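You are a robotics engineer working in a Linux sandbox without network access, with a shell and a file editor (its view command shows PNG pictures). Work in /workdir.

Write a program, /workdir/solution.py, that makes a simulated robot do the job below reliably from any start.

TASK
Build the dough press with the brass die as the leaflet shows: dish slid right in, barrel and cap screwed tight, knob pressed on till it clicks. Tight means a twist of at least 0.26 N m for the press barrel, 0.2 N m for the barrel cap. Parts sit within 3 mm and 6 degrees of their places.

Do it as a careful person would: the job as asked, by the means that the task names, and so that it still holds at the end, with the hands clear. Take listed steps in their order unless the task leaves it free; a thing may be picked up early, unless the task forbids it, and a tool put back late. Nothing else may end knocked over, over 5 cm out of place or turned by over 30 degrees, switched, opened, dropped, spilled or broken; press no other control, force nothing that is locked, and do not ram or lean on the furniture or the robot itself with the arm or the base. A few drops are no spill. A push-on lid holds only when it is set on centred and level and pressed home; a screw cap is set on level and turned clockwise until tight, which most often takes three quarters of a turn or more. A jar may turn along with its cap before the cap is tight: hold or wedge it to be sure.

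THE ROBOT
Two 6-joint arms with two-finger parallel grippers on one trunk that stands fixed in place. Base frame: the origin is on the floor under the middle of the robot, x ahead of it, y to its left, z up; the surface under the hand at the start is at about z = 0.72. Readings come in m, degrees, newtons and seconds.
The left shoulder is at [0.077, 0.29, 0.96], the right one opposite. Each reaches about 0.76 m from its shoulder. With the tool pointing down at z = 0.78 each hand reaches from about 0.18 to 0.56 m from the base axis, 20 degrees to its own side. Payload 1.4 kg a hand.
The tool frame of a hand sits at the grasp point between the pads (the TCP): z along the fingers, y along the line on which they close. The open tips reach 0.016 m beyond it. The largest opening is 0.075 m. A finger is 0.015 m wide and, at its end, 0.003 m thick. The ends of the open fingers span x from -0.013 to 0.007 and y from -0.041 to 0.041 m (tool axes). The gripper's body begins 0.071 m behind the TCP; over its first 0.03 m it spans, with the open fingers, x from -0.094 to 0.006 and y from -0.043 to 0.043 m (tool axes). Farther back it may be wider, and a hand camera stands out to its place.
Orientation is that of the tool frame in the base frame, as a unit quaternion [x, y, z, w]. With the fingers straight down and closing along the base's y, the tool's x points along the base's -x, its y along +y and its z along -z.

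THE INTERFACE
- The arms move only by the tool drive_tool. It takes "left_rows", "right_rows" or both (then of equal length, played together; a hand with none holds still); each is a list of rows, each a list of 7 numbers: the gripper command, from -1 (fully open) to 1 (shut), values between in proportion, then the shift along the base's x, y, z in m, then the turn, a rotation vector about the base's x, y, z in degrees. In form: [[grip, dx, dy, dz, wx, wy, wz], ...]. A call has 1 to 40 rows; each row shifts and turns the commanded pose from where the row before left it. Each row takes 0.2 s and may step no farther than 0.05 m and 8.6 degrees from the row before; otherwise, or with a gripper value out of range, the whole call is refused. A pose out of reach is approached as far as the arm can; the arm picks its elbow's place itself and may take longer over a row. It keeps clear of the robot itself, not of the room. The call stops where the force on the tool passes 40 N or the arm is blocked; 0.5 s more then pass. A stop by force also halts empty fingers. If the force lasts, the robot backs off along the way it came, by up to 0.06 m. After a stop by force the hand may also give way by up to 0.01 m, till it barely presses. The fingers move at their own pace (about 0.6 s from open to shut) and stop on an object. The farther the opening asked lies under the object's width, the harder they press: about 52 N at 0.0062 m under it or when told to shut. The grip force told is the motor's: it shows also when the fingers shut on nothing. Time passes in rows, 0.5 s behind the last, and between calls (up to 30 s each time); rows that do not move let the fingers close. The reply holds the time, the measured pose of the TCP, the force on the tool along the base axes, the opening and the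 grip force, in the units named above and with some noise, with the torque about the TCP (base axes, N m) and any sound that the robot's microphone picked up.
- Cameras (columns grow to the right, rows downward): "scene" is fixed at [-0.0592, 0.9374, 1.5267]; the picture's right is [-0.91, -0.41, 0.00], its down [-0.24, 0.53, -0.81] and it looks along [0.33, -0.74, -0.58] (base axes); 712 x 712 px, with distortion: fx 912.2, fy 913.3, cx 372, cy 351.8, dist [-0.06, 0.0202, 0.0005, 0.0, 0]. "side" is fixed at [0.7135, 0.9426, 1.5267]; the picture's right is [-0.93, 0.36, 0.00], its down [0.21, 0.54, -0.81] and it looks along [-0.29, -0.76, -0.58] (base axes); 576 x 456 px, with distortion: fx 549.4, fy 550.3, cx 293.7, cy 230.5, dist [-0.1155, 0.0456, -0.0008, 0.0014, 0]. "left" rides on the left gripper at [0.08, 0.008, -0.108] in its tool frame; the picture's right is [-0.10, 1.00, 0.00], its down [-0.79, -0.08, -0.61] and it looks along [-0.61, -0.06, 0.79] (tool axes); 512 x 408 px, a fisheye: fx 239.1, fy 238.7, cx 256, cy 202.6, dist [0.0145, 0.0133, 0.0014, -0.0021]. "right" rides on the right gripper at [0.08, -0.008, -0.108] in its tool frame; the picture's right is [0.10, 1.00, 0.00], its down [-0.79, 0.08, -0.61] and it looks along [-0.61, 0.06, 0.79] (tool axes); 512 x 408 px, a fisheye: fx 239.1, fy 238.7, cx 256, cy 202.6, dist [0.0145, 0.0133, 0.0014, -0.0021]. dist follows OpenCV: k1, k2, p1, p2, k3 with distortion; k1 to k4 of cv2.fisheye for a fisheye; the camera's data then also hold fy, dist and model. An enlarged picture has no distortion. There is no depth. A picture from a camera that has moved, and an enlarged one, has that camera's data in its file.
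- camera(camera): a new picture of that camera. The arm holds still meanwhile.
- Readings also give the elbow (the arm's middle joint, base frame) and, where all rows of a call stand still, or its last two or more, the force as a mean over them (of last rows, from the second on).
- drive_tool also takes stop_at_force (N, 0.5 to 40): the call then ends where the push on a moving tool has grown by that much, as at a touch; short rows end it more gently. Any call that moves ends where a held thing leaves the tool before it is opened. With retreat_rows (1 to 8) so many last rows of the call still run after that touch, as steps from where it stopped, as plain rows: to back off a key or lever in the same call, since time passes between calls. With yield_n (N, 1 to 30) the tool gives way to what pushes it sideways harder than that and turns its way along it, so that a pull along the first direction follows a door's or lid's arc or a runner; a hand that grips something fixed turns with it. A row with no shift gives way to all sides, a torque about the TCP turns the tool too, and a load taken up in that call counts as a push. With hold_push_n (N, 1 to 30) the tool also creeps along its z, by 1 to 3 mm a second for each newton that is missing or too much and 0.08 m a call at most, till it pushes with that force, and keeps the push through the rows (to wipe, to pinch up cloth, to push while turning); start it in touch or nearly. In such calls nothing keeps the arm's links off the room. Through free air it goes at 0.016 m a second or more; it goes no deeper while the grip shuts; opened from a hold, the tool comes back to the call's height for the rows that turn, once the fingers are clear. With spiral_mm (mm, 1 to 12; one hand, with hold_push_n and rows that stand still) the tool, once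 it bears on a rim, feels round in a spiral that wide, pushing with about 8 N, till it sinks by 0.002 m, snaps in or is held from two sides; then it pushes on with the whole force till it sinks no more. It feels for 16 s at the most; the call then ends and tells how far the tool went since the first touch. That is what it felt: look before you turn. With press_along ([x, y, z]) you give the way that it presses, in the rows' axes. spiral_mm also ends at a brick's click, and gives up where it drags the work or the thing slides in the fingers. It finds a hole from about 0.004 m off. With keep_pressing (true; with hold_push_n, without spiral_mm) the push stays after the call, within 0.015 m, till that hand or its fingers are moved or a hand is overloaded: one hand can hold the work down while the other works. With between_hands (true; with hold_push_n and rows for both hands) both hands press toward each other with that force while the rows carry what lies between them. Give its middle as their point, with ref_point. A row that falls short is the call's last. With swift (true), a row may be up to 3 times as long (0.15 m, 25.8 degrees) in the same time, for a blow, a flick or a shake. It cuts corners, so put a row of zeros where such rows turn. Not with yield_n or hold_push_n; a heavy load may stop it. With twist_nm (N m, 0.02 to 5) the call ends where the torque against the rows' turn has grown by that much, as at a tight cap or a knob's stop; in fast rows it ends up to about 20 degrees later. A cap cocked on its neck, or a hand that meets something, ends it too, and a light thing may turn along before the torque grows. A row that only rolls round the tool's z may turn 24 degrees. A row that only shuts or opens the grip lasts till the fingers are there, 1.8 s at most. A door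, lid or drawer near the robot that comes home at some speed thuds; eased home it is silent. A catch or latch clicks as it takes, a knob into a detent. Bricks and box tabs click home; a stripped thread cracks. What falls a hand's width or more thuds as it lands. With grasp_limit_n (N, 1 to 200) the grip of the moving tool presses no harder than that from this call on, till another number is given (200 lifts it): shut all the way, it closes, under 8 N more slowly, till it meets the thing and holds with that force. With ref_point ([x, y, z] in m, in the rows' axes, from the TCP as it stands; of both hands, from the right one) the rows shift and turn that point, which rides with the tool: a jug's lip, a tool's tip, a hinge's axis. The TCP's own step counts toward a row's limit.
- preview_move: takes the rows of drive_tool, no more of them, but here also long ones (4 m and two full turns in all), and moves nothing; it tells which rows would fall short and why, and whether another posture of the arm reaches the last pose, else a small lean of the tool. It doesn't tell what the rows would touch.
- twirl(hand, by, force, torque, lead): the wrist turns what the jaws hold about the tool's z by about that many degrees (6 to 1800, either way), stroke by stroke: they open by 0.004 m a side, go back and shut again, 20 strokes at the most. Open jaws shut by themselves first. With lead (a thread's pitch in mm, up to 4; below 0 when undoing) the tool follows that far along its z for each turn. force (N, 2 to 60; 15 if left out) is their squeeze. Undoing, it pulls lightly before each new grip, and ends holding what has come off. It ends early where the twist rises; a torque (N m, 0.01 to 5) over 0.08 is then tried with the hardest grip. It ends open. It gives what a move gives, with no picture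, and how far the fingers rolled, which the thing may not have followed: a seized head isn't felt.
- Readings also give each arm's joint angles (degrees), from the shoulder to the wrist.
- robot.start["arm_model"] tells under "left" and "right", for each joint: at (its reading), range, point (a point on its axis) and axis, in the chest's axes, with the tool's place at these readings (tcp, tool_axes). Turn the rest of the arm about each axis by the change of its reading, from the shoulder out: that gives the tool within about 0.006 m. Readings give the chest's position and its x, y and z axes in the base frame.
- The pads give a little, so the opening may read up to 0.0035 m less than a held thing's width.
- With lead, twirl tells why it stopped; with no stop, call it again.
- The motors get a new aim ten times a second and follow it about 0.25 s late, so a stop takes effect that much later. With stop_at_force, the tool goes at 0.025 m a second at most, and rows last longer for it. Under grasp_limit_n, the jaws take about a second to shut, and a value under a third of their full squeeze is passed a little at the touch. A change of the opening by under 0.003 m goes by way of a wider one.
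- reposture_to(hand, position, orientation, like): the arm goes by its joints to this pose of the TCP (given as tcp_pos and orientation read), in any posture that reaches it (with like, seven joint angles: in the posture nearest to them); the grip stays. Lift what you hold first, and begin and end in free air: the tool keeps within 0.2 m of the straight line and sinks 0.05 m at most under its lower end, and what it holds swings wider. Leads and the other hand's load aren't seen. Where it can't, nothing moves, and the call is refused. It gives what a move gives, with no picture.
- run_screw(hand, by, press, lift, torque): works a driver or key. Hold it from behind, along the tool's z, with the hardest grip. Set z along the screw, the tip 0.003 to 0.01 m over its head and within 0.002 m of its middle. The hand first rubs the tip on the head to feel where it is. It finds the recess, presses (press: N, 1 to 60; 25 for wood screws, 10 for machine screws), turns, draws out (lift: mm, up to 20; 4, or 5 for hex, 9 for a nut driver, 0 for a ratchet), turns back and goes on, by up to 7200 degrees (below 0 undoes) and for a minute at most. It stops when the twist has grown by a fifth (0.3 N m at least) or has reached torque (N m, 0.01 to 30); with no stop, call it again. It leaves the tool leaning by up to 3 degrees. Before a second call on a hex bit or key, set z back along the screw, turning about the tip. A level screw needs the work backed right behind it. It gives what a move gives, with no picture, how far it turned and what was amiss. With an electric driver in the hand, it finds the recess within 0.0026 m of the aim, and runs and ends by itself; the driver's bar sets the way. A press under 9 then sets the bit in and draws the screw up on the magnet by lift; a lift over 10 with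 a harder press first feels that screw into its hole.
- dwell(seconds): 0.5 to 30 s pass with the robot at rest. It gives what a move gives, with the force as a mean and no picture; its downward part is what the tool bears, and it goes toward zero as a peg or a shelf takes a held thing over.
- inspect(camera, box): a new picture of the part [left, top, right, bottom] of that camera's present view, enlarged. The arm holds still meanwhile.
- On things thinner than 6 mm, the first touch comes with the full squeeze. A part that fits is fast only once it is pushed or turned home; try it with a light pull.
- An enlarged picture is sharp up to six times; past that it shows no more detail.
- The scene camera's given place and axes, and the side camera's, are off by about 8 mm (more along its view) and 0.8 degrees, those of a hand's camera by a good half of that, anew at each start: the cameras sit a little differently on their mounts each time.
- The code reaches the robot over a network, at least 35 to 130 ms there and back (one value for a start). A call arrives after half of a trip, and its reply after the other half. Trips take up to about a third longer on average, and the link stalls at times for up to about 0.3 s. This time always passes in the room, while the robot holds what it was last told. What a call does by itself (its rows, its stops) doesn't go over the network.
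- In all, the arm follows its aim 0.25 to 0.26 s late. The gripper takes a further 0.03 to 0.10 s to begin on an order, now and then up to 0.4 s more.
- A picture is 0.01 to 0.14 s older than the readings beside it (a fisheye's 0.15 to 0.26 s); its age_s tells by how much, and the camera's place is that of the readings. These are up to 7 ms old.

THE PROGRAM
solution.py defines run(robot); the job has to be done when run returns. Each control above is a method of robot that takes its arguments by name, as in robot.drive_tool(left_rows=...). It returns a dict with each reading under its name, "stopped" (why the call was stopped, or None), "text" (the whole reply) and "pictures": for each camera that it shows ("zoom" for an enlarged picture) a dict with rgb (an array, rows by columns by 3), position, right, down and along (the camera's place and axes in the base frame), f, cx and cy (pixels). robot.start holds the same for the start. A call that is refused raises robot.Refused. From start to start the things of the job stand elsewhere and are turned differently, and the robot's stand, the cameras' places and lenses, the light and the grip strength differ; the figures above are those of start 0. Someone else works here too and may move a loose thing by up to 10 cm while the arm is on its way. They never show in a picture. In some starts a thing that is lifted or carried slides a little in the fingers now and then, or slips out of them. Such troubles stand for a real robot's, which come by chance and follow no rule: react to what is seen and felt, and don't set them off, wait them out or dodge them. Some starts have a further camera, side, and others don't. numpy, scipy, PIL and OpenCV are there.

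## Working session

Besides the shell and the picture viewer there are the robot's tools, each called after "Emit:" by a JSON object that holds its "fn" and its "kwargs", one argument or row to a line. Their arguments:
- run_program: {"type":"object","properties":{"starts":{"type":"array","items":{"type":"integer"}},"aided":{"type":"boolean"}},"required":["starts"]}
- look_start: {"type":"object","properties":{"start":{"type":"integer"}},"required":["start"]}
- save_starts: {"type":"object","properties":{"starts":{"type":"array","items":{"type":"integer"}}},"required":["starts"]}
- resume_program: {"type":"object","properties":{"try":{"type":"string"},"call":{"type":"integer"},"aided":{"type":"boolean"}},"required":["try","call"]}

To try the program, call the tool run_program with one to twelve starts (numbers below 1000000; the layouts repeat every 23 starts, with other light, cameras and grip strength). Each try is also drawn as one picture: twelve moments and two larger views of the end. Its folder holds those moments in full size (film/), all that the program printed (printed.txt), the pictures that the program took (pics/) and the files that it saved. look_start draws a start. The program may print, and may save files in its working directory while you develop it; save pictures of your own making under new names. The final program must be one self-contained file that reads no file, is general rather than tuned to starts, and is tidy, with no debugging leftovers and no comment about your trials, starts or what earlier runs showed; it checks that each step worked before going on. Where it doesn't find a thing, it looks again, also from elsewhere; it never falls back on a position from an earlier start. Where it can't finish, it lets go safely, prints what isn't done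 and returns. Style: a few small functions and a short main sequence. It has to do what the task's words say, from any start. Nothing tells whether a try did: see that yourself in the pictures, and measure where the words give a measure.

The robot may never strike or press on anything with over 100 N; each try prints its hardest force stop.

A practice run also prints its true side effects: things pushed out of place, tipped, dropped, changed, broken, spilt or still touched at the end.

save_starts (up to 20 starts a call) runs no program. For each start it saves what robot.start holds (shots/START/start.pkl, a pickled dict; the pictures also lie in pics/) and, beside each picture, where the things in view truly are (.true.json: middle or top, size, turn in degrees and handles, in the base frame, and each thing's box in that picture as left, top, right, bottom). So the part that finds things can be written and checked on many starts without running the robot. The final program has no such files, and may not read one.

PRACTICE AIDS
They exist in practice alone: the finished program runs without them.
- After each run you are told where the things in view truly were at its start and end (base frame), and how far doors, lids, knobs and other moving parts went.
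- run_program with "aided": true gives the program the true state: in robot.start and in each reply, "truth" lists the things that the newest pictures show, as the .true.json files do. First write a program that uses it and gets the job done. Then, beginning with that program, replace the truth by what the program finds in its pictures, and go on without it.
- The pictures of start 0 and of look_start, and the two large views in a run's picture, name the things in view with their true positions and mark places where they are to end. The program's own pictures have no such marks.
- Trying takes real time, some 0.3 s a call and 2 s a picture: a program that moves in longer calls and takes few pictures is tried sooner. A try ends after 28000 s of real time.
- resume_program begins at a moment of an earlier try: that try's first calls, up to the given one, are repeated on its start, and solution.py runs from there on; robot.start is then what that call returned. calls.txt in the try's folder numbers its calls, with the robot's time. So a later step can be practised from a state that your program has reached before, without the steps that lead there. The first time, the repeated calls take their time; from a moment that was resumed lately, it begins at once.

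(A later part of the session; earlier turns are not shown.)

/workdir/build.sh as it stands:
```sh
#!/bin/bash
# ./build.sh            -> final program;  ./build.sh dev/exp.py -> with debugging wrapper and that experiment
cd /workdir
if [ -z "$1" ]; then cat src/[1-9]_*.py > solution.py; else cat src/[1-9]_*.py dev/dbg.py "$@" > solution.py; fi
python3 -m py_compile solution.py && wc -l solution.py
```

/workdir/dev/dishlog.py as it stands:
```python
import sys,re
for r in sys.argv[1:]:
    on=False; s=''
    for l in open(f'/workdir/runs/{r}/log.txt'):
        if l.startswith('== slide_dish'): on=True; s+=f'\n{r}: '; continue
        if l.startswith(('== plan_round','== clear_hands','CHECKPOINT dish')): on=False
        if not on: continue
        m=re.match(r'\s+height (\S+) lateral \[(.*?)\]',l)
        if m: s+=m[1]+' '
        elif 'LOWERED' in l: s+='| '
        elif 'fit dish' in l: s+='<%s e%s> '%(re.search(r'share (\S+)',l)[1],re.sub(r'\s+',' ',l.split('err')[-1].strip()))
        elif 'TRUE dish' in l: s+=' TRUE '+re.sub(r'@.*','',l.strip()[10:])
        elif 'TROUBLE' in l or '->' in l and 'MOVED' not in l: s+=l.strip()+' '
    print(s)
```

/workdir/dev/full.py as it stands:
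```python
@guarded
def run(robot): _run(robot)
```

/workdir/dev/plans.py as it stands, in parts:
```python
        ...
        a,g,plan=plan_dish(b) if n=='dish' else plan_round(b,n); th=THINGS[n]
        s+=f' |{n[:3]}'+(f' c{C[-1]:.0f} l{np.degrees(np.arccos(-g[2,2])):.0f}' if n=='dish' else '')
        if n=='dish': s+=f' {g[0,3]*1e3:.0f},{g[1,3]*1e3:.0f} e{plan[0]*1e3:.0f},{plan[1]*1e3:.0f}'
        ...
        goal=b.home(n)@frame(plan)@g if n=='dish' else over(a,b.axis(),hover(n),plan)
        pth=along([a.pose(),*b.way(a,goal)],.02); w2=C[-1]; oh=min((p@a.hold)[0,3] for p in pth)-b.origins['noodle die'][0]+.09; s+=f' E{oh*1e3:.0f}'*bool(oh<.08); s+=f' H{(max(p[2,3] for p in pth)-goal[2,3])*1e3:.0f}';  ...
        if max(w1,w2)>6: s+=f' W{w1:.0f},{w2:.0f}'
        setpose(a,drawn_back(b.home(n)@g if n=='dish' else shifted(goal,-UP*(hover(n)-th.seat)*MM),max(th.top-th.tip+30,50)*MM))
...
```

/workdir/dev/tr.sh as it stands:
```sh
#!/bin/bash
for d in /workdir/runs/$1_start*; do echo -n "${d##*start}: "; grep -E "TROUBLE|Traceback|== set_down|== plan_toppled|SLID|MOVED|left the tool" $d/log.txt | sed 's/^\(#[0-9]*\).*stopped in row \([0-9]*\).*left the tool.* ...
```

```bash
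cd /workdir && sed -i "s/s+=f' |{n\[:3\]}'+(f' c{C\[-1\]:.0f} l{np.degrees(np.arccos(-g\[2,2\])):.0f}' if n=='dish' else '')/s+=f' |{n[:3]} c{C[-1]:.0f} l{np.degrees(np.arccos(-g[2,2])):.0f}'/; s/if max(w1,w2)>6:/if max(w1,w2)>9:/; s/; s+=f' H{(max(p\[2,3\] for p in pth)-goal\[2,3\])\*1e3:.0f}'//; s/bool(oh<.08)/bool(oh<.04)/" dev/plans.py && (python3 dev/plans.py 0 1 2 3 4 5 6 7 8 9 10 11 > /tmp/p1.txt 2>&1 & python3 dev/plans.py 12 13 14 15 16 17 18 19 20 21 22 > /tmp/p2.txt 2>&1; wait; cat /tmp/p1.txt /tmp/p2.txt)
```

```text
 0 |dis c3 l20 -12,-61 e88,-18 |die c2 l20 |gas c2 l20 |bar c2 l20 |plu c4 l40 |cap c2 l20 |kno c2 l20 16s
 1 |dis c14 l45 -25,-61 e-88,-18 |die c3 l20 |gas c5 l40 |bar c3 l25 |plu c4 l40 |cap c3 l35 |kno c5 l40 14s
 2 |dis c3 l20 -12,-61 e88,-18 |die c3 l25 |gas c2 l20 |bar c2 l20 |plu c3 l35 |cap c2 l25 |kno c2 l25 15s
 3 |dis c4 l20 -18,-61 e-78,-65 |die c3 l20 |gas c3 l20 |bar c2 l20 |plu c3 l35 |cap c3 l30 |kno c2 l30 14s
 4 |dis c5 l25 -36,-49 e88,-18 |die c5 l30 |gas c5 l40 |bar c6 l45 |plu c6 l50 |cap c5 l45 |kno c6 l50 14s
 5 |dis c5 l20 -36,-47 e88,-18 |die c3 l20 |gas c4 l35 |bar c3 l25 |plu c4 l35 |cap c2 l25 |kno c5 l45 14s
 6 |dis c4 l20 -18,-61 e-78,-65 |die c3 l20 |gas c3 l25 |bar c2 l20 |plu c4 l35 |cap c2 l25 |kno c7 l50 15s
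 7 |dis c4 l20 -12,-61 e78,-65 E27 |die c4 l30 |gas c5 l40 |bar c3 l30 |plu c4 l40 |cap c2 l30 |kno c4 l35 14s
 8 |dis c5 l20 3,-61 e78,-65 |die c4 l30 |gas c3 l20 |bar c2 l20 |plu c4 l35 |cap c3 l25 |kno c3 l30 13s
 9 |dis c3 l20 -12,-61 e88,-18 |die c3 l20 |gas c2 l20 |bar c2 l20 |plu c3 l30 |cap c2 l20 |kno c3 l35 14s
10 |dis c4 l20 18,-61 e78,-65 E19 |die c3 l20 |gas c3 l20 |bar c3 l25 |plu c5 l40 |cap c3 l30 |kno c3 l30 12s
11 |dis c6 l35 -7,-61 e88,-18 |die c5 l35 |gas c4 l35 |bar c5 l45 |plu c7 l60 E36 |cap c6 l50 |kno c6 l50 12s
12 |dis c3 l20 -12,-61 e88,-18 |die c2 l20 |gas c2 l20 |bar c2 l20 |plu c3 l30 |cap c2 l20 |kno c4 l35 16s
13 |dis c6 l25 36,-49 e88,-18 |die c3 l20 |gas c2 l20 |bar c2 l20 |plu c4 l35 |cap c3 l25 |kno c3 l25 15s
14 |dis c5 l20 -12,-61 e0,-95 |die c4 l30 |gas c4 l30 |bar c4 l35 |plu c6 l50 |cap c4 l40 |kno c4 l40 14s
15 |dis c5 l30 21,-61 e0,-95 E12 |die c3 l25 |gas c3 l25 |bar c3 l30 |plu c6 l45 |cap c4 l35 |kno c4 l35 14s
16 |dis c4 l20 -12,-61 e78,-65 |die c3 l25 |gas c3 l25 |bar c3 l30 |plu c5 l45 |cap c3 l35 |kno c4 l35 14s
17 |dis c10 l15 -36,-28 e-88,-18 W1,9 |die c3 l20 |gas c2 l20 |bar c2 l20 |plu c2 l30 |cap c1 l20 |kno c2 l20 14s
18 |dis c3 l20 -12,-61 e78,-65 |die c3 l20 |gas c2 l20 |bar c2 l20 |plu c3 l25 |cap c2 l25 |kno c3 l30 14s
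19 |dis c5 l20 -12,-61 e88,-18 |die c4 l25 |gas c3 l25 |bar c3 l30 |plu c4 l40 |cap c3 l30 |kno c4 l35 14s
20 |dis c3 l20 -12,-61 e78,-65 |die c3 l25 |gas c2 l20 |bar c2 l20 |plu c3 l35 |cap c2 l25 |kno c3 l25 14s
21 |dis c4 l20 -12,-61 e78,-65 |die c3 l20 |gas c3 l20 |bar c3 l25 |plu c5 l45 |cap c3 l35 |kno c3 l30 14s
22 |dis c4 l10 -15,-61 e78,-65 |die c3 l20 |gas c3 l20 |bar c3 l25 |plu c4 l45 |cap c3 l35 |kno c4 l35 13s
```

```bash
cd /workdir && ./build.sh dev/full.py
```

```text
1535 solution.py
```

Emit:
{"fn": "run_program", "kwargs": {
  "starts": [47,50,51,53,54,56,57,58,61,63],
  "aided": true
}}

```text
start 47: the program ran to its end; ended at 466 s after 279 calls; force stops 0; side effects: none; picture: runs/023_start47/film.png
truly, at the start (base frame, m): press stand middle [0.489, 0.026, 0.762], turned 85.0 degrees; catch dish middle [0.495, -0.3, 0.729], turned -77.0 degrees; stick die middle [0.432, 0.138, 0.726], turned -20.0 degrees; press gasket middle [0.508, 0.229, 0.734], turned -96.0 degrees; press plunger middle [0.42, -0.09, 0.787], turned -95.0 degrees; press barrel middle [0.527, 0.142, 0.774], turned -97.0 degrees; barrel cap middle [0.445, -0.176, 0.728], turned -77.0 degrees; palm knob middle [0.687, 0.228, 0.732], turned 150.0 degrees; noodle die middle [0.44, 0.295, 0.726], turned -90.0 degrees; blue tray left inner wall middle [0.52, -0.438, 0.721], turned to 0.0 degrees (shut 90.0, open 0.0); gasket rest middle [0.508, 0.229, 0.726], turned -96.0 degrees
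truly, at the end (base frame, m): press stand middle [0.489, 0.025, 0.762], turned 84.0 degrees; catch dish middle [0.45, -0.272, 0.729], turned 61.0 degrees; stick die middle [0.432, 0.138, 0.726], turned -20.0 degrees; press gasket middle [0.508, 0.229, 0.734], turned -96.0 degrees; press plunger middle [0.42, -0.09, 0.787], turned -95.0 degrees; press barrel middle [0.527, 0.142, 0.774], turned -97.0 degrees; barrel cap middle [0.445, -0.176, 0.728], turned -77.0 degrees; palm knob middle [0.687, 0.228, 0.732], turned 150.0 degrees; blue tray left inner wall middle [0.52, -0.438, 0.721], turned to 0.0 degrees (shut 90.0, open 0.0); blue tray left wall top middle [0.52, -0.465, 0.721], turned to 0.0 degrees (shut 90.0, open 0.0); blue tray left outer wall middle [0.52, -0.493, 0.721], turned to 0.0 degrees (shut 90.0, open 0.0); blue tray left back ear middle [0.609, -0.491, 0.721], turned to 0.0 degrees (shut 90.0, open 0.0); blue tray left front ear middle [0.431, -0.491, 0.721], turned to 0.0 degrees (shut 90.0, open 0.0); noodle die middle [0.44, 0.295, 0.726], turned -90.0 degrees; blue tray middle [0.52, -0.62, 0.721], turned -90.0 degrees; blue tray back wall middle [0.611, -0.62, 0.721], turned to 0.0 degrees (shut 90.0, open 0.0)
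truly, parts that move: blue tray left inner wall turns from 90 (shut) to 0 (open) degrees: 0 at the start, 0 to 0 on the way, 0 at the end; blue tray left front ear turns from 90 (shut) to 0 (open) degrees: 0 at the start, 0 to 0 on the way, 0 at the end; blue tray left wall top turns from 90 (shut) to 0 (open) degrees: 0 at the start, 0 to 0 on the way, 0 at the end; blue tray left outer wall turns from 90 (shut) to 0 (open) degrees: 0 at the start, 0 to 0 on the way, 0 at the end; blue tray front wall turns from 90 (shut) to 0 (open) degrees: 0 at the start, 0 to 0 on the way, 0 at the end; blue tray left back ear turns from 90 (shut) to 0 (open) degrees: 0 at the start, 0 to 0 on the way, 0 at the end; blue tray back wall turns from 90 (shut) to 0 (open) degrees: 0 at the start, 0 to 0 on the way, 0 at the end
Stopped: the dish is not where it was. Not fitted: dish, die, gasket, barrel, plunger, cap, knob.

start 50: the program ran to its end; ended at 1048 s after 571 calls; force stops 0; side effects: none; picture: runs/023_start50/film.png
truly, at the start (base frame, m): press stand middle [0.56, -0.03, 0.762], turned -90.0 degrees; catch dish middle [0.578, -0.276, 0.729], turned 124.0 degrees; stick die middle [0.475, 0.088, 0.726], turned -36.0 degrees; press gasket middle [0.564, 0.192, 0.734], turned -84.0 degrees; press plunger middle [0.465, -0.36, 0.787], turned -109.0 degrees; press barrel middle [0.633, 0.093, 0.774], turned -59.0 degrees; barrel cap middle [0.469, -0.158, 0.728], turned -71.0 degrees; palm knob middle [0.556, 0.289, 0.732], turned -92.0 degrees; noodle die middle [0.49, 0.245, 0.726], turned -90.0 degrees; blue tray left front ear middle [0.481, -0.541, 0.721], turned to 0.0 degrees (shut 90.0, open 0.0); gasket rest middle [0.564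, 0.192, 0.726], turned -84.0 degrees; blue tray left inner wall middle [0.57, -0.488, 0.721], turned to 0.0 degrees (shut 90.0, open 0.0); blue tray left wall top middle [0.57, -0.515, 0.721], turned to 0.0 degrees (shut 90.0, open 0.0)
truly, at the end (base frame, m): press stand middle [0.56, -0.03, 0.762], turned -90.0 degrees; catch dish middle [0.546, -0.029, 0.741], turned 89.0 degrees; stick die middle [0.565, -0.031, 0.808], turned -44.0 degrees; press gasket middle [0.565, -0.03, 0.807], turned -125.0 degrees; press plunger middle [0.565, -0.03, 0.881], turned -73.0 degrees; press barrel middle [0.565, -0.03, 0.85], turned -85.0 degrees; barrel cap middle [0.565, -0.03, 0.902], turned -63.0 degrees; palm knob middle [0.565, -0.03, 0.951], turned -124.0 degrees; noodle die middle [0.49, 0.245, 0.726], turned -90.0 degrees; blue tray left front ear middle [0.481, -0.541, 0.721], turned to 0.0 degrees (shut 90.0, open 0.0); blue tray left inner wall middle [0.57, -0.488, 0.721], turned to 0.0 degrees (shut 90.0, open 0.0); blue tray left wall top middle [0.57, -0.515, 0.721], turned to 0.0 degrees (shut 90.0, open 0.0); gasket rest middle [0.564, 0.192, 0.726], turned -84.0 degrees; blue tray left outer wall middle [0.57, -0.543, 0.721], turned to 0.0 degrees (shut 90.0, open 0.0); blue tray front wall middle [0.479, -0.67, 0.721], turned to 0.0 degrees (shut 90.0, open 0.0)
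truly, parts that move: blue tray left front ear turns from 90 (shut) to 0 (open) degrees: 0 at the start, 0 to 0 on the way, 0 at the end; blue tray left inner wall turns from 90 (shut) to 0 (open) degrees: 0 at the start, 0 to 0 on the way, 0 at the end; blue tray left wall top turns from 90 (shut) to 0 (open) degrees: 0 at the start, 0 to 0 on the way, 0 at the end; blue tray left outer wall turns from 90 (shut) to 0 (open) degrees: 0 at the start, 0 to 0 on the way, 0 at the end; blue tray front wall turns from 90 (shut) to 0 (open) degrees: 0 at the start, 0 to 0 on the way, 0 at the end; blue tray left back ear turns from 90 (shut) to 0 (open) degrees: 0 at the start, 0 to 0 on the way, 0 at the end

start 51: the program ran to its end; ended at 941 s after 538 calls; force stops 0; side effects: none; picture: runs/023_start51/film.png
truly, at the start (base frame, m): press stand middle [0.489, -0.097, 0.762], turned -91.0 degrees; catch dish middle [0.484, -0.36, 0.729], turned -60.0 degrees; stick die middle [0.405, 0.02, 0.726], turned -66.0 degrees; press gasket middle [0.385, 0.12, 0.734], turned -123.0 degrees; press plunger middle [0.516, -0.246, 0.787], turned 171.0 degrees; press barrel middle [0.512, 0.037, 0.774], turned 46.0 degrees; barrel cap middle [0.43, -0.217, 0.728], turned -60.0 degrees; palm knob middle [0.529, 0.213, 0.732], turned 111.0 degrees; noodle die middle [0.39, 0.195, 0.726], turned -90.0 degrees; gasket rest middle [0.385, 0.12, 0.726], turned -123.0 degrees; blue tray left inner wall middle [0.47, -0.538, 0.721], turned to 0.0 degrees (shut 90.0, open 0.0); leaflet middle [0.727, -0.125, 0.853], turned -86.0 degrees; blue tray left wall top middle [0.47, -0.565, 0.721], turned to 0.0 degrees (shut 90.0, open 0.0); blue tray left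 front ear middle [0.381, -0.591, 0.721], turned to 0.0 degrees (shut 90.0, open 0.0); egg middle [0.757, -0.253, 1.076], turned 17.0 degrees; side plate middle [0.765, -0.25, 1.06], turned 90.0 degrees
truly, at the end (base frame, m): press stand middle [0.489, -0.097, 0.762], turned -91.0 degrees; catch dish middle [0.475, -0.098, 0.741], turned -91.0 degrees; stick die middle [0.494, -0.098, 0.808], turned -95.0 degrees; press gasket middle [0.494, -0.098, 0.807], turned -140.0 degrees; press plunger middle [0.494, -0.097, 0.881], turned -170.0 degrees; press barrel middle [0.494, -0.098, 0.85], turned 24.0 degrees; barrel cap middle [0.494, -0.098, 0.902], turned -54.0 degrees; palm knob middle [0.494, -0.097, 0.951], turned 89.0 degrees; noodle die middle [0.39, 0.195, 0.726], turned -90.0 degrees; blue tray left front ear middle [0.381, -0.591, 0.721], turned to 0.0 degrees (shut 90.0, open 0.0); blue tray left inner wall middle [0.47, -0.538, 0.721], turned to 0.0 degrees (shut 90.0, open 0.0); blue tray left wall top middle [0.47, -0.565, 0.721], turned to 0.0 degrees (shut 90.0, open 0.0); blue tray left outer wall middle [0.47, -0.593, 0.721], turned to 0.0 degrees (shut 90.0, open 0.0); gasket rest middle [0.385, 0.12, 0.726], turned -123.0 degrees; blue tray front wall middle [0.379, -0.72, 0.721], turned to 0.0 degrees (shut 90.0, open 0.0); blue tray left back ear middle [0.559, -0.591, 0.721], turned to 0.0 degrees (shut 90.0, open 0.0)
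truly, parts that move: blue tray left inner wall turns from 90 (shut) to 0 (open) degrees: 0 at the start, 0 to 0 on the way, 0 at the end; blue tray left wall top turns from 90 (shut) to 0 (open) degrees: 0 at the start, 0 to 0 on the way, 0 at the end; blue tray left front ear turns from 90 (shut) to 0 (open) degrees: 0 at the start, 0 to 0 on the way, 0 at the end; blue tray left outer wall turns from 90 (shut) to 0 (open) degrees: 0 at the start, 0 to 0 on the way, 0 at the end; blue tray left back ear turns from 90 (shut) to 0 (open) degrees: 0 at the start, 0 to 0 on the way, 0 at the end; blue tray front wall turns from 90 (shut) to 0 (open) degrees: 0 at the start, 0 to 0 on the way, 0 at the end; blue tray back wall turns from 90 (shut) to 0 (open) degrees: 0 at the start, 0 to 0 on the way, 0 at the end

start 53: the program ran to its end; ended at 917 s after 507 calls; force stops 0; side effects: none; picture: runs/023_start53/film.png
truly, at the start (base frame, m): press stand middle [0.46, -0.03, 0.762], turned -90.0 degrees; catch dish middle [0.453, -0.332, 0.729], turned -18.0 degrees; stick die middle [0.382, 0.084, 0.726], turned -154.0 degrees; press gasket middle [0.417, 0.167, 0.734], turned -94.0 degrees; press plunger middle [0.477, -0.175, 0.787], turned 45.0 degrees; press barrel middle [0.458, 0.089, 0.774], turned 102.0 degrees; barrel cap middle [0.374, -0.175, 0.728], turned 31.0 degrees; palm knob middle [0.564, 0.195, 0.732], turned 109.0 degrees; noodle die middle [0.39, 0.245, 0.726], turned -90.0 degrees; gasket rest middle [0.417, 0.167, 0.726], turned -94.0 degrees
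truly, at the end (base frame, m): press stand middle [0.46, -0.03, 0.762], turned -90.0 degrees; catch dish middle [0.446, -0.029, 0.741], turned 90.0 degrees; stick die middle [0.465, -0.03, 0.808], turned 161.0 degrees; press gasket middle [0.465, -0.03, 0.807], turned -123.0 degrees; press plunger middle [0.464, -0.03, 0.881], turned 61.0 degrees; press barrel middle [0.465, -0.03, 0.85], turned 80.0 degrees; barrel cap middle [0.465, -0.03, 0.902], turned 42.0 degrees; palm knob middle [0.464, -0.03, 0.951], turned 80.0 degrees; noodle die middle [0.39, 0.245, 0.726], turned -90.0 degrees; blue tray left front ear middle [0.381, -0.541, 0.721], turned to 0.0 degrees (shut 90.0, open 0.0); blue tray left inner wall middle [0.47, -0.488, 0.721], turned to 0.0 degrees (shut 90.0, open 0.0); blue tray left wall top middle [0.47, -0.515, 0.721], turned to 0.0 degrees (shut 90.0, open 0.0); blue tray left outer wall middle [0.47, -0.543, 0.721], turned to 0.0 degrees (shut 90.0, open 0.0); gasket rest middle [0.417, 0.167, 0.726], turned -94.0 degrees; blue tray front wall middle [0.379, -0.67, 0.721], turned to 0.0 degrees (shut 90.0, open 0.0); blue tray left back ear middle [0.559, -0.541, 0.721], turned to 0.0 degrees (shut 90.0, open 0.0)
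truly, parts that move: blue tray left front ear turns from 90 (shut) to 0 (open) degrees: 0 at the start, 0 to 0 on the way, 0 at the end; blue tray left inner wall turns from 90 (shut) to 0 (open) degrees: 0 at the start, 0 to 0 on the way, 0 at the end; blue tray left wall top turns from 90 (shut) to 0 (open) degrees: 0 at the start, 0 to 0 on the way, 0 at the end; blue tray left outer wall turns from 90 (shut) to 0 (open) degrees: 0 at the start, 0 to 0 on the way, 0 at the end; blue tray front wall turns from 90 (shut) to 0 (open) degrees: 0 at the start, 0 to 0 on the way, 0 at the end; blue tray left back ear turns from 90 (shut) to 0 (open) degrees: 0 at the start, 0 to 0 on the way, 0 at the end

start 54: the program ran to its end; ended at 877 s after 501 calls; force stops 0; side effects: none; picture: runs/023_start54/film.png
truly, at the start (base frame, m): press stand middle [0.486, 0.083, 0.762], turned -89.0 degrees; catch dish middle [0.479, -0.241, 0.729], turned -127.0 degrees; stick die middle [0.444, 0.239, 0.726], turned -174.0 degrees; press gasket middle [0.429, 0.307, 0.734], turned -100.0 degrees; press plunger middle [0.515, -0.053, 0.787], turned 18.0 degrees; press barrel middle [0.521, 0.233, 0.774], turned 54.0 degrees; barrel cap middle [0.427, -0.071, 0.728], turned -91.0 degrees; palm knob middle [0.619, 0.305, 0.732], turned 61.0 degrees; noodle die middle [0.44, 0.395, 0.726], turned -90.0 degrees; gasket rest middle [0.429, 0.307, 0.726], turned -100.0 degrees; blue tray left front ear middle [0.431, -0.391, 0.721], turned to 0.0 degrees (shut 90.0, open 0.0); blue tray left inner wall middle [0.52, -0.338, 0.721], turned to 0.0 degrees (shut 90.0, open 0.0); blue tray left wall top middle [0.52, -0.365, 0.721], turned to 0.0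 degrees (shut 90.0, open 0.0); blue tray left outer wall middle [0.52, -0.393, 0.721], turned to 0.0 degrees (shut 90.0, open 0.0)
truly, at the end (base frame, m): press stand middle [0.486, 0.084, 0.762], turned -89.0 degrees; catch dish middle [0.472, 0.083, 0.741], turned -89.0 degrees; stick die middle [0.491, 0.084, 0.808], turned 168.0 degrees; press gasket middle [0.492, 0.084, 0.807], turned -108.0 degrees; press plunger middle [0.492, 0.084, 0.881], turned 32.0 degrees; press barrel middle [0.491, 0.084, 0.85], turned 20.0 degrees; barrel cap middle [0.491, 0.084, 0.902], turned -74.0 degrees; palm knob middle [0.492, 0.084, 0.951], turned 34.0 degrees; noodle die middle [0.44, 0.395, 0.726], turned -90.0 degrees; gasket rest middle [0.429, 0.307, 0.726], turned -100.0 degrees; blue tray left front ear middle [0.431, -0.391, 0.721], turned to 0.0 degrees (shut 90.0, open 0.0); blue tray front wall middle [0.429, -0.52, 0.721], turned to 0.0 degrees (shut 90.0, open 0.0); blue tray left outer wall middle [0.52, -0.393, 0.721], turned to 0.0 degrees (shut 90.0, open 0.0); blue tray left wall top middle [0.52, -0.365, 0.721], turned to 0.0 degrees (shut 90.0, open 0.0); blue tray left inner wall middle [0.52, -0.338, 0.721], turned to 0.0 degrees (shut 90.0, open 0.0); blue tray middle [0.52, -0.52, 0.721], turned -90.0 degrees
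truly, parts that move: blue tray left front ear turns from 90 (shut) to 0 (open) degrees: 0 at the start, 0 to 0 on the way, 0 at the end; blue tray left inner wall turns from 90 (shut) to 0 (open) degrees: 0 at the start, 0 to 0 on the way, 0 at the end; blue tray left wall top turns from 90 (shut) to 0 (open) degrees: 0 at the start, 0 to 0 on the way, 0 at the end; blue tray left outer wall turns from 90 (shut) to 0 (open) degrees: 0 at the start, 0 to 0 on the way, 0 at the end; blue tray front wall turns from 90 (shut) to 0 (open) degrees: 0 at the start, 0 to 0 on the way, 0 at the end; blue tray right front ear turns from 90 (shut) to 0 (open) degrees: 0 at the start, 0 to 0 on the way, 0 at the end; blue tray left back ear turns from 90 (shut) to 0 (open) degrees: 0 at the start, 0 to 0 on the way, 0 at the end

start 56: the program ran to its end; ended at 845 s after 477 calls; force stops 0; side effects: none; picture: runs/023_start56/film.png
truly, at the start (base frame, m): press stand middle [0.494, 0.066, 0.762], turned -85.0 degrees; catch dish middle [0.487, -0.209, 0.729], turned 9.0 degrees; stick die middle [0.432, 0.196, 0.726], turned 22.0 degrees; press gasket middle [0.447, 0.272, 0.734], turned -81.0 degrees; press plunger middle [0.529, -0.073, 0.787], turned -117.0 degrees; press barrel middle [0.57, 0.209, 0.774], turned -96.0 degrees; barrel cap middle [0.423, -0.095, 0.728], turned -177.0 degrees; palm knob middle [0.546, 0.33, 0.732], turned 32.0 degrees; blue tray left front ear middle [0.431, -0.441, 0.721], turned to 0.0 degrees (shut 90.0, open 0.0); gasket rest middle [0.447, 0.272, 0.726], turned -81.0 degrees; blue tray front wall middle [0.43, -0.57, 0.721], turned to 0.0 degrees (shut 90.0, open 0.0); noodle die middle [0.44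, 0.345, 0.726], turned -90.0 degrees; blue tray left outer wall middle [0.52, -0.442, 0.721], turned to 0.0 degrees (shut 90.0, open 0.0); blue tray left wall top middle [0.52, -0.415, 0.721], turned to 0.0 degrees (shut 90.0, open 0.0); blue tray left inner wall middle [0.52, -0.388, 0.721], turned to 0.0 degrees (shut 90.0, open 0.0); blue tray middle [0.52, -0.57, 0.721], turned -90.0 degrees
truly, at the end (base frame, m): press stand middle [0.494, 0.066, 0.762], turned -85.0 degrees; catch dish middle [0.48, 0.065, 0.741], turned 95.0 degrees; stick die middle [0.499, 0.066, 0.808], turned 9.0 degrees; press gasket middle [0.499, 0.066, 0.807], turned -113.0 degrees; press plunger middle [0.499, 0.067, 0.881], turned -110.0 degrees; press barrel middle [0.499, 0.066, 0.85], turned -121.0 degrees; barrel cap middle [0.499, 0.066, 0.902], turned -158.0 degrees; palm knob middle [0.499, 0.067, 0.951], turned 0.0 degrees; noodle die middle [0.44, 0.345, 0.726], turned -90.0 degrees; blue tray left front ear middle [0.431, -0.441, 0.721], turned to 0.0 degrees (shut 90.0, open 0.0); gasket rest middle [0.447, 0.272, 0.726], turned -81.0 degrees; blue tray front wall middle [0.43, -0.57, 0.721], turned to 0.0 degrees (shut 90.0, open 0.0); blue tray left inner wall middle [0.52, -0.388, 0.721], turned to 0.0 degrees (shut 90.0, open 0.0); blue tray left wall top middle [0.52, -0.415, 0.721], turned to 0.0 degrees (shut 90.0, open 0.0); blue tray left outer wall middle [0.52, -0.442, 0.721], turned to 0.0 degrees (shut 90.0, open 0.0); blue tray middle [0.52, -0.57, 0.721], turned -90.0 degrees
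truly, parts that move: blue tray left front ear turns from 90 (shut) to 0 (open) degrees: 0 at the start, 0 to 0 on the way, 0 at the end; blue tray front wall turns from 90 (shut) to 0 (open) degrees: 0 at the start, 0 to 0 on the way, 0 at the end; blue tray left outer wall turns from 90 (shut) to 0 (open) degrees: 0 at the start, 0 to 0 on the way, 0 at the end; blue tray left wall top turns from 90 (shut) to 0 (open) degrees: 0 at the start, 0 to 0 on the way, 0 at the end; blue tray left inner wall turns from 90 (shut) to 0 (open) degrees: 0 at the start, 0 to 0 on the way, 0 at the end; blue tray left back ear turns from 90 (shut) to 0 (open) degrees: 0 at the start, 0 to 0 on the way, 0 at the end

start 57: the program ran to its end; ended at 962 s after 538 calls; force stops 0; side effects: none; picture: runs/023_start57/film.png
truly, at the start (base frame, m): press stand middle [0.583, 0.02, 0.762], turned -94.0 degrees; catch dish middle [0.519, -0.274, 0.729], turned -106.0 degrees; stick die middle [0.488, 0.143, 0.726], turned -77.0 degrees; press gasket middle [0.477, 0.214, 0.734], turned -72.0 degrees; press plunger middle [0.436, -0.129, 0.787], turned -4.0 degrees; press barrel middle [0.596, 0.161, 0.774], turned 176.0 degrees; barrel cap middle [0.522, -0.153, 0.728], turned 129.0 degrees; palm knob middle [0.654, 0.265, 0.732], turned -153.0 degrees; blue tray left front ear middle [0.481, -0.491, 0.721], turned to 0.0 degrees (shut 90.0, open 0.0); blue tray front wall middle [0.48, -0.62, 0.721], turned to 0.0 degrees (shut 90.0, open 0.0); noodle die middle [0.49, 0.295, 0.726], turned -90.0 degrees; blue tray left wall top middle [0.57, -0.465, 0.721], turned to 0.0 degrees (shut 90.0, open 0.0); blue tray left outer wall middle [0.57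, -0.492, 0.721], turned to 0.0 degrees (shut 90.0, open 0.0); blue tray left inner wall middle [0.57, -0.438, 0.721], turned to 0.0 degrees (shut 90.0, open 0.0); gasket rest middle [0.477, 0.214, 0.726], turned -72.0 degrees; blue tray middle [0.57, -0.62, 0.721], turned -90.0 degrees
truly, at the end (base frame, m): press stand middle [0.583, 0.02, 0.762], turned -94.0 degrees; catch dish middle [0.57, 0.022, 0.741], turned -94.0 degrees; stick die middle [0.589, 0.02, 0.808], turned -75.0 degrees; press gasket middle [0.588, 0.02, 0.807], turned -118.0 degrees; press plunger middle [0.588, 0.02, 0.881], turned 2.0 degrees; press barrel middle [0.588, 0.02, 0.85], turned 151.0 degrees; barrel cap middle [0.588, 0.02, 0.902], turned 136.0 degrees; palm knob middle [0.588, 0.02, 0.951], turned -147.0 degrees; blue tray left front ear middle [0.481, -0.491, 0.721], turned to 0.0 degrees (shut 90.0, open 0.0); noodle die middle [0.49, 0.295, 0.726], turned -90.0 degrees; gasket rest middle [0.477, 0.214, 0.726], turned -72.0 degrees; blue tray left inner wall middle [0.57, -0.438, 0.721], turned to 0.0 degrees (shut 90.0, open 0.0); blue tray left wall top middle [0.57, -0.465, 0.721], turned to 0.0 degrees (shut 90.0, open 0.0); blue tray left outer wall middle [0.57, -0.492, 0.721], turned to 0.0 degrees (shut 90.0, open 0.0); blue tray front wall middle [0.48, -0.62, 0.721], turned to 0.0 degrees (shut 90.0, open 0.0); blue tray middle [0.57, -0.62, 0.721], turned -90.0 degrees
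truly, parts that move: blue tray left front ear turns from 90 (shut) to 0 (open) degrees: 0 at the start, 0 to 0 on the way, 0 at the end; blue tray front wall turns from 90 (shut) to 0 (open) degrees: 0 at the start, 0 to 0 on the way, 0 at the end; blue tray left wall top turns from 90 (shut) to 0 (open) degrees: 0 at the start, 0 to 0 on the way, 0 at the end; blue tray left outer wall turns from 90 (shut) to 0 (open) degrees: 0 at the start, 0 to 0 on the way, 0 at the end; blue tray left inner wall turns from 90 (shut) to 0 (open) degrees: 0 at the start, 0 to 0 on the way, 0 at the end; blue tray left back ear turns from 90 (shut) to 0 (open) degrees: 0 at the start, 0 to 0 on the way, 0 at the end

start 58: the program ran to its end; ended at 895 s after 494 calls; force stops 0; side effects: none; picture: runs/023_start58/film.png
truly, at the start (base frame, m): press stand middle [0.341, 0.048, 0.762], turned -83.0 degrees; catch dish middle [0.402, -0.254, 0.729], turned -115.0 degrees; stick die middle [0.282, 0.166, 0.726], turned 161.0 degrees; press gasket middle [0.32, 0.284, 0.734], turned -92.0 degrees; press plunger middle [0.374, -0.102, 0.787], turned -23.0 degrees; press barrel middle [0.434, 0.229, 0.774], turned 120.0 degrees; barrel cap middle [0.294, -0.087, 0.728], turned -32.0 degrees; palm knob middle [0.524, 0.36, 0.732], turned 18.0 degrees; gasket rest middle [0.32, 0.284, 0.726], turned -92.0 degrees; noodle die middle [0.29, 0.345, 0.726], turned -90.0 degrees; egg middle [0.657, -0.102, 1.076], turned 17.0 degrees; side plate middle [0.665, -0.1, 1.06], turned 90.0 degrees; blue tray left inner wall middle [0.37, -0.388, 0.721], turned to 0.0 degrees (shut 90.0, open 0.0); leaflet middle [0.629, 0.032, 0.853], turned -78.0 degrees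; blue tray left wall top middle [0.37, -0.415, 0.721], turned to 0.0 degrees (shut 90.0, open 0.0); blue tray left front ear middle [0.281, -0.441, 0.721], turned to 0.0 degrees (shut 90.0, open 0.0)
truly, at the end (base frame, m): press stand middle [0.341, 0.048, 0.762], turned -83.0 degrees; catch dish middle [0.328, 0.047, 0.741], turned -83.0 degrees; stick die middle [0.347, 0.048, 0.808], turned 159.0 degrees; press gasket middle [0.346, 0.048, 0.807], turned -130.0 degrees; press plunger middle [0.347, 0.049, 0.881], turned -5.0 degrees; press barrel middle [0.346, 0.048, 0.85], turned 78.0 degrees; barrel cap middle [0.346, 0.048, 0.902], turned -26.0 degrees; palm knob middle [0.347, 0.049, 0.951], turned -21.0 degrees; noodle die middle [0.29, 0.345, 0.726], turned -90.0 degrees; blue tray left front ear middle [0.281, -0.441, 0.721], turned to 0.0 degrees (shut 90.0, open 0.0); blue tray left inner wall middle [0.37, -0.388, 0.721], turned to 0.0 degrees (shut 90.0, open 0.0); blue tray left wall top middle [0.37, -0.415, 0.721], turned to 0.0 degrees (shut 90.0, open 0.0); gasket rest middle [0.32, 0.284, 0.726], turned -92.0 degrees; blue tray left outer wall middle [0.37, -0.442, 0.721], turned to 0.0 degrees (shut 90.0, open 0.0); blue tray left back ear middle [0.459, -0.441, 0.721], turned to 0.0 degrees (shut 90.0, open 0.0); blue tray front wall middle [0.28, -0.57, 0.721], turned to 0.0 degrees (shut 90.0, open 0.0)
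truly, parts that move: blue tray left inner wall turns from 90 (shut) to 0 (open) degrees: 0 at the start, 0 to 0 on the way, 0 at the end; blue tray left wall top turns from 90 (shut) to 0 (open) degrees: 0 at the start, 0 to 0 on the way, 0 at the end; blue tray left front ear turns from 90 (shut) to 0 (open) degrees: 0 at the start, 0 to 0 on the way, 0 at the end; blue tray left outer wall turns from 90 (shut) to 0 (open) degrees: 0 at the start, 0 to 0 on the way, 0 at the end; blue tray left back ear turns from 90 (shut) to 0 (open) degrees: 0 at the start, 0 to 0 on the way, 0 at the end; blue tray front wall turns from 90 (shut) to 0 (open) degrees: 0 at the start, 0 to 0 on the way, 0 at the end

start 61: the program ran to its end; ended at 910 s after 516 calls; force stops 0; side effects: none; picture: runs/023_start61/film.png
truly, at the start (base frame, m): press stand middle [0.519, 0.038, 0.762], turned -82.0 degrees; catch dish middle [0.505, -0.226, 0.729], turned 71.0 degrees; stick die middle [0.446, 0.15, 0.726], turned 175.0 degrees; press gasket middle [0.478, 0.259, 0.734], turned -104.0 degrees; press plunger middle [0.507, -0.094, 0.787], turned 51.0 degrees; press barrel middle [0.57, 0.201, 0.774], turned 164.0 degrees; barrel cap middle [0.424, -0.115, 0.728], turned 10.0 degrees; palm knob middle [0.545, 0.328, 0.732], turned -93.0 degrees; gasket rest middle [0.478, 0.259, 0.726], turned -104.0 degrees; blue tray left front ear middle [0.431, -0.441, 0.721], turned to 0.0 degrees (shut 90.0, open 0.0); blue tray front wall middle [0.429, -0.57, 0.721], turned to 0.0 degrees (shut 90.0, open 0.0); noodle die middle [0.44, 0.345, 0.726], turned -90.0 degrees; blue tray left outer wall middle [0.52, -0.443, 0.721], turned to 0.0 degrees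 (shut 90.0, open 0.0); blue tray left wall top middle [0.52, -0.415, 0.721], turned to 0.0 degrees (shut 90.0, open 0.0); blue tray left inner wall middle [0.52, -0.388, 0.721], turned to 0.0 degrees (shut 90.0, open 0.0); blue tray middle [0.52, -0.57, 0.721], turned -90.0 degrees
truly, at the end (base frame, m): press stand middle [0.519, 0.038, 0.762], turned -82.0 degrees; catch dish middle [0.505, 0.037, 0.741], turned 98.0 degrees; stick die middle [0.524, 0.038, 0.808], turned 165.0 degrees; press gasket middle [0.524, 0.038, 0.807], turned -119.0 degrees; press plunger middle [0.523, 0.039, 0.881], turned 64.0 degrees; press barrel middle [0.524, 0.039, 0.85], turned 135.0 degrees; barrel cap middle [0.524, 0.039, 0.902], turned 27.0 degrees; palm knob middle [0.523, 0.039, 0.951], turned -127.0 degrees; noodle die middle [0.44, 0.345, 0.726], turned -90.0 degrees; blue tray left front ear middle [0.431, -0.441, 0.721], turned to 0.0 degrees (shut 90.0, open 0.0); gasket rest middle [0.478, 0.259, 0.726], turned -104.0 degrees; blue tray front wall middle [0.429, -0.57, 0.721], turned to 0.0 degrees (shut 90.0, open 0.0); blue tray left inner wall middle [0.52, -0.388, 0.721], turned to 0.0 degrees (shut 90.0, open 0.0); blue tray left wall top middle [0.52, -0.415, 0.721], turned to 0.0 degrees (shut 90.0, open 0.0); blue tray left outer wall middle [0.52, -0.443, 0.721], turned to 0.0 degrees (shut 90.0, open 0.0); blue tray middle [0.52, -0.57, 0.721], turned -90.0 degrees
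truly, parts that move: blue tray left front ear turns from 90 (shut) to 0 (open) degrees: 0 at the start, 0 to 0 on the way, 0 at the end; blue tray front wall turns from 90 (shut) to 0 (open) degrees: 0 at the start, 0 to 0 on the way, 0 at the end; blue tray left outer wall turns from 90 (shut) to 0 (open) degrees: 0 at the start, 0 to 0 on the way, 0 at the end; blue tray left wall top turns from 90 (shut) to 0 (open) degrees: 0 at the start, 0 to 0 on the way, 0 at the end; blue tray left inner wall turns from 90 (shut) to 0 (open) degrees: 0 at the start, 0 to 0 on the way, 0 at the end; blue tray left back ear turns from 90 (shut) to 0 (open) degrees: 0 at the start, 0 to 0 on the way, 0 at the end

start 63: the program ran to its end; ended at 935 s after 538 calls; force stops 0; side effects: none; picture: runs/023_start63/film.png
truly, at the start (base frame, m): press stand middle [0.376, -0.011, 0.762], turned 103.0 degrees; catch dish middle [0.339, -0.331, 0.729], turned -162.0 degrees; stick die middle [0.281, 0.127, 0.726], turned -177.0 degrees; press gasket middle [0.323, 0.219, 0.734], turned -92.0 degrees; press plunger middle [0.38, -0.179, 0.787], turned 80.0 degrees; press barrel middle [0.387, 0.119, 0.774], turned -84.0 degrees; barrel cap middle [0.299, -0.2, 0.728], turned -166.0 degrees; palm knob middle [0.414, 0.248, 0.732], turned -9.0 degrees; gasket rest middle [0.323, 0.219, 0.726], turned -92.0 degrees; blue tray left inner wall middle [0.37, -0.438, 0.721], turned to 0.0 degrees (shut 90.0, open 0.0); leaflet middle [0.597, -0.051, 0.853], turned -87.0 degrees; noodle die middle [0.29, 0.295, 0.726], turned -90.0 degrees; egg middle [0.657, -0.153, 1.076], turned 17.0 degrees; side plate middle [0.665, -0.15, 1.06], turned 90.0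 degrees; blue tray left wall top middle [0.37, -0.465, 0.721], turned to 0.0 degrees (shut 90.0, open 0.0); blue tray left outer wall middle [0.37, -0.493, 0.721], turned to 0.0 degrees (shut 90.0, open 0.0)
truly, at the end (base frame, m): press stand middle [0.376, -0.011, 0.762], turned 103.0 degrees; catch dish middle [0.39, -0.008, 0.741], turned -78.0 degrees; stick die middle [0.371, -0.012, 0.808], turned -145.0 degrees; press gasket middle [0.371, -0.012, 0.807], turned -145.0 degrees; press plunger middle [0.372, -0.011, 0.881], turned 102.0 degrees; press barrel middle [0.371, -0.012, 0.85], turned -112.0 degrees; barrel cap middle [0.371, -0.012, 0.902], turned -158.0 degrees; palm knob middle [0.372, -0.011, 0.951], turned -59.0 degrees; noodle die middle [0.29, 0.295, 0.726], turned -90.0 degrees; blue tray left inner wall middle [0.37, -0.438, 0.721], turned to 0.0 degrees (shut 90.0, open 0.0); blue tray left front ear middle [0.281, -0.491, 0.721], turned to 0.0 degrees (shut 90.0, open 0.0); blue tray left wall top middle [0.37, -0.465, 0.721], turned to 0.0 degrees (shut 90.0, open 0.0); blue tray left outer wall middle [0.37, -0.493, 0.721], turned to 0.0 degrees (shut 90.0, open 0.0); gasket rest middle [0.323, 0.219, 0.726], turned -92.0 degrees; blue tray left back ear middle [0.459, -0.491, 0.721], turned to 0.0 degrees (shut 90.0, open 0.0); blue tray front wall middle [0.279, -0.62, 0.721], turned to 0.0 degrees (shut 90.0, open 0.0)
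truly, parts that move: blue tray left inner wall turns from 90 (shut) to 0 (open) degrees: 0 at the start, 0 to 0 on the way, 0 at the end; blue tray left wall top turns from 90 (shut) to 0 (open) degrees: 0 at the start, 0 to 0 on the way, 0 at the end; blue tray left outer wall turns from 90 (shut) to 0 (open) degrees: 0 at the start, 0 to 0 on the way, 0 at the end; blue tray left front ear turns from 90 (shut) to 0 (open) degrees: 0 at the start, 0 to 0 on the way, 0 at the end; blue tray left back ear turns from 90 (shut) to 0 (open) degrees: 0 at the start, 0 to 0 on the way, 0 at the end; blue tray front wall turns from 90 (shut) to 0 (open) degrees: 0 at the start, 0 to 0 on the way, 0 at the end
```

```bash
cd /workdir; bash dev/tr.sh 023 700; python3 dev/dishlog.py 023_start47 | cut -c1-600; python3 dev/sq.py 023_start47 "plan_dish" 70 | cut -c1-260
```

```text
47: SLID dish [1 0 -6 -1 2 -1.];T:dish does not lie in its place;T:dish has been moved;T:dish gone;SLID dish [0 0 -5 -0 3 -1.];T:dish does not go between the rails;set_down;SLID dish [4 1 -6 -1 -0 -1.];T:dish does not go between the rails;set_down;MOVED dish [0.499,-0.305,0.729] 61.0 @ 276 -> [0.45,-0.272,0.729] 61.0 tilt 0 @ 277;T:dish gone;

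50: 
51: MOVED die [0.405,0.02,0.726] -66.0 @ 116 -> [0.358,0.048,0.726] -64.0 tilt 0 @ 117;T:die gone;#366 SLIPOUT row 6;T:cap notbetween;

53: #349 SLIPOUT row 7;T:cap notbetween;SLID cap [2 0 4 -0 -0 0.];

54: SLID plunger [11 -0 17 0 -2 -0.];

56: 
57: #356 SLIPOUT row 6;T:cap notbetween;

58: 
61: 
63: SLID dish [-3 0 11 -0 -9 0.];T:dish does not lie in its place;MOVED knob [0.414,0.248,0.732] -9.0 @ 494 -> [0.377,0.322,0.732] -8.0 tilt 0 @ 495;MOVED knob [0.377,0.322,0.732] -8.0 @ 495 -> [0.375,0.327,0.732] -9.0 tilt 0 @ 496;T:knob gone;


023_start47: <0.59 e[-4.4 10.3 1.8]> <0.63 e[-3.6 13. -1.5]> <0.77 e[-3.6 8.5 4.5]> 18.7 14.1 12.7 9.1 6.6 6.4 6.2 6.2 6.7 | 8.9 7.3 4.7 4.1 3.5 2.8 2.0 1.4 1.1 2.2 | 8.3 8.1 7.6 7.9 | 18.2 15.1 11.0 7.7 4.5 0.3 -2.0 -1.6 -1.7 -1.4 -1.5 |  TRUE [0.503, 0.019, 0.75] yaw 82.0 tilt 2 [0.739, 0.761] <0.78 e[-0.4 1.5 3.4]> -> inf TROUBLE the dish does not lie in its place 
023_start47: <0.63 e[-2.9 -2. 5.1]> <0.66 e[-2.2 -3.8 4.5]> 16.6 15.4 13.5 9.7 6.7 6.3 6.2 6.2 6.7 | 8.1 3.7 1.4 -1.5 -5.6 -6.8 -7.5 -8.3 -9.0 -9.6 -10.3 -9.1 | TROUBLE the dish does not go between the rails 
023_start47: <0.77 e[-2. -1.5 2. ]> <0.70 e[ 0.2 -0.4 4.4]> 15.3 15.7 10.8 8.8 6.2 4.8 4.5 4.7 5.6 | 8.1 6.0 2.2 0.8 -0.9 -1.8 -2.3 -2.7 -3.2 -4.1 -4.8 -3.9 | TROUBLE the dish does not go between the rails 
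== plan_dish; cost dish 14.4; -> ('right', array([-25., -61., 26]), 'lean 45', (-0.08, -0.01, 0.02))
== take dish <32 dish .83 e[-4.8 -7.4 -1.1]> <33 dish .69 e[-2.4 -10.6 .1]>
== slide_dish (-0.08, -0.01, 0.02) <34 dish .59 e[-4.4 10.3 1.8]> <35 dish .63 e[-3.6 13 -1.5]> <36 dish .77 e[-3.6 8.5 4.5]> <36 press .62 m[-1.1 3.2 1.4]>
SLID dish [1 0 -6 -1 2 -1]; L6.2; L1.1; L7.6; L-1.4 |sta [489,26,762] y85 t0 |dis [503,19,750] y82 t2
== over_seat dish <37 dish .78 e[-0.4 1.5 3.4]> <37 press .72 m[-0.1 -0.7 -0.4]>; -> inf
TROUBLE the dish does not lie in its place
== clear_hands
== over_seat dish <38 dish .79 e[0.5 -4.3 2.4]> <38 press .71 m[-0.1 -3.5 -0.4]>; -> inf
== plan_dish; cost dish 13.2; -> ('right', array([-25., -61., 26]), 'lean 45', (-0.08, -0.01, 0.02))
== take dish <39 dish .59 e[-1.4 -11.1 5.6]> <40 dish .60 e[-1.7 -30.8 8.9]>
TROUBLE the dish has been moved
== clear_hands
== over_seat dish <41 dish .80 e[-3.2 .3 3.8]> <41 press .74 m[0 0 0]>; -> inf
== plan_dish; cost dish 13.8; -> ('right', array([-25., -61., 26]), 'lean 45', (-0.08, -0.01, 0.02))
== take dish <42 dish .78 e[-1.4 7.4 3.1]> <43 dish .45 e[-13.1 16.9 -0.3]>
TROUBLE the dish is not where it was
== clear_hands
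== over_seat dish <44 dish .75 e[2.4 -1.1 2]> <44 press .70 m[0.3 0 .3]>; -> inf
== plan_dish; cost dish 13.4; -> ('right', array([-25., -61., 26]), 'lean 45', (-0.08, -0.01, 0.02))
== take dish <45 dish .56 e[0.8 .2 1.1]> <46 dish .53 e[0.9 1.2 1.5]>
== slide_dish (-0.08, -0.01, 0.02) <47 dish .63 e[-2.9 -2 5.1]> <47 press .63 m[-1.2 4.1 -1.3]>
SLID dish [0 0 -5 0 3 -1] <48 dish .66 e[-2.2 -3.8 4.5]> <48 press .68 m[-0.8 1.9 .9]>; L6.2; L-10.3
TROUBLE the dish does not go between the rails
== clear_hands
== set_down; cost table 1.2; L0.5
== plan_dish; cost dish 13.7; -> ('right', array([-25., -61., 26]), 'lean 45', (-0.08, -0.01, 0.02))
== take dish <49 dish .81 e[-3.2 3 -4.4]> <50 dish .69 e[-2.4 5 -2.5]>
== slide_dish (-0.08, -0.01, 0.02) <51 dish .77 e[-2 -1.5 2]> <51 press .65 m[-1.1 -0.1 -1.8]>
SLID dish [4 1 -6 -1 0 -1] <52 dish .70 e[0.2 -0.4 4.4]> <52 press .62 m[1.8 -0.6 2.7]>; L4.7; L-4.8
TROUBLE the dish does not go between the rails
== clear_hands
== set_down; cost table 1.2; L-1.3
== plan_dish; cost dish 13.5; -> ('right', array([-25., -61., 26]), 'lean 45', (-0.08, -0.01, 0.02))
== take dish <53 dish .42 e[29.5 -16.9 -3.7]>
TROUBLE the dish is not where it was
== clear_hands
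END calls 279 cpu 51
```

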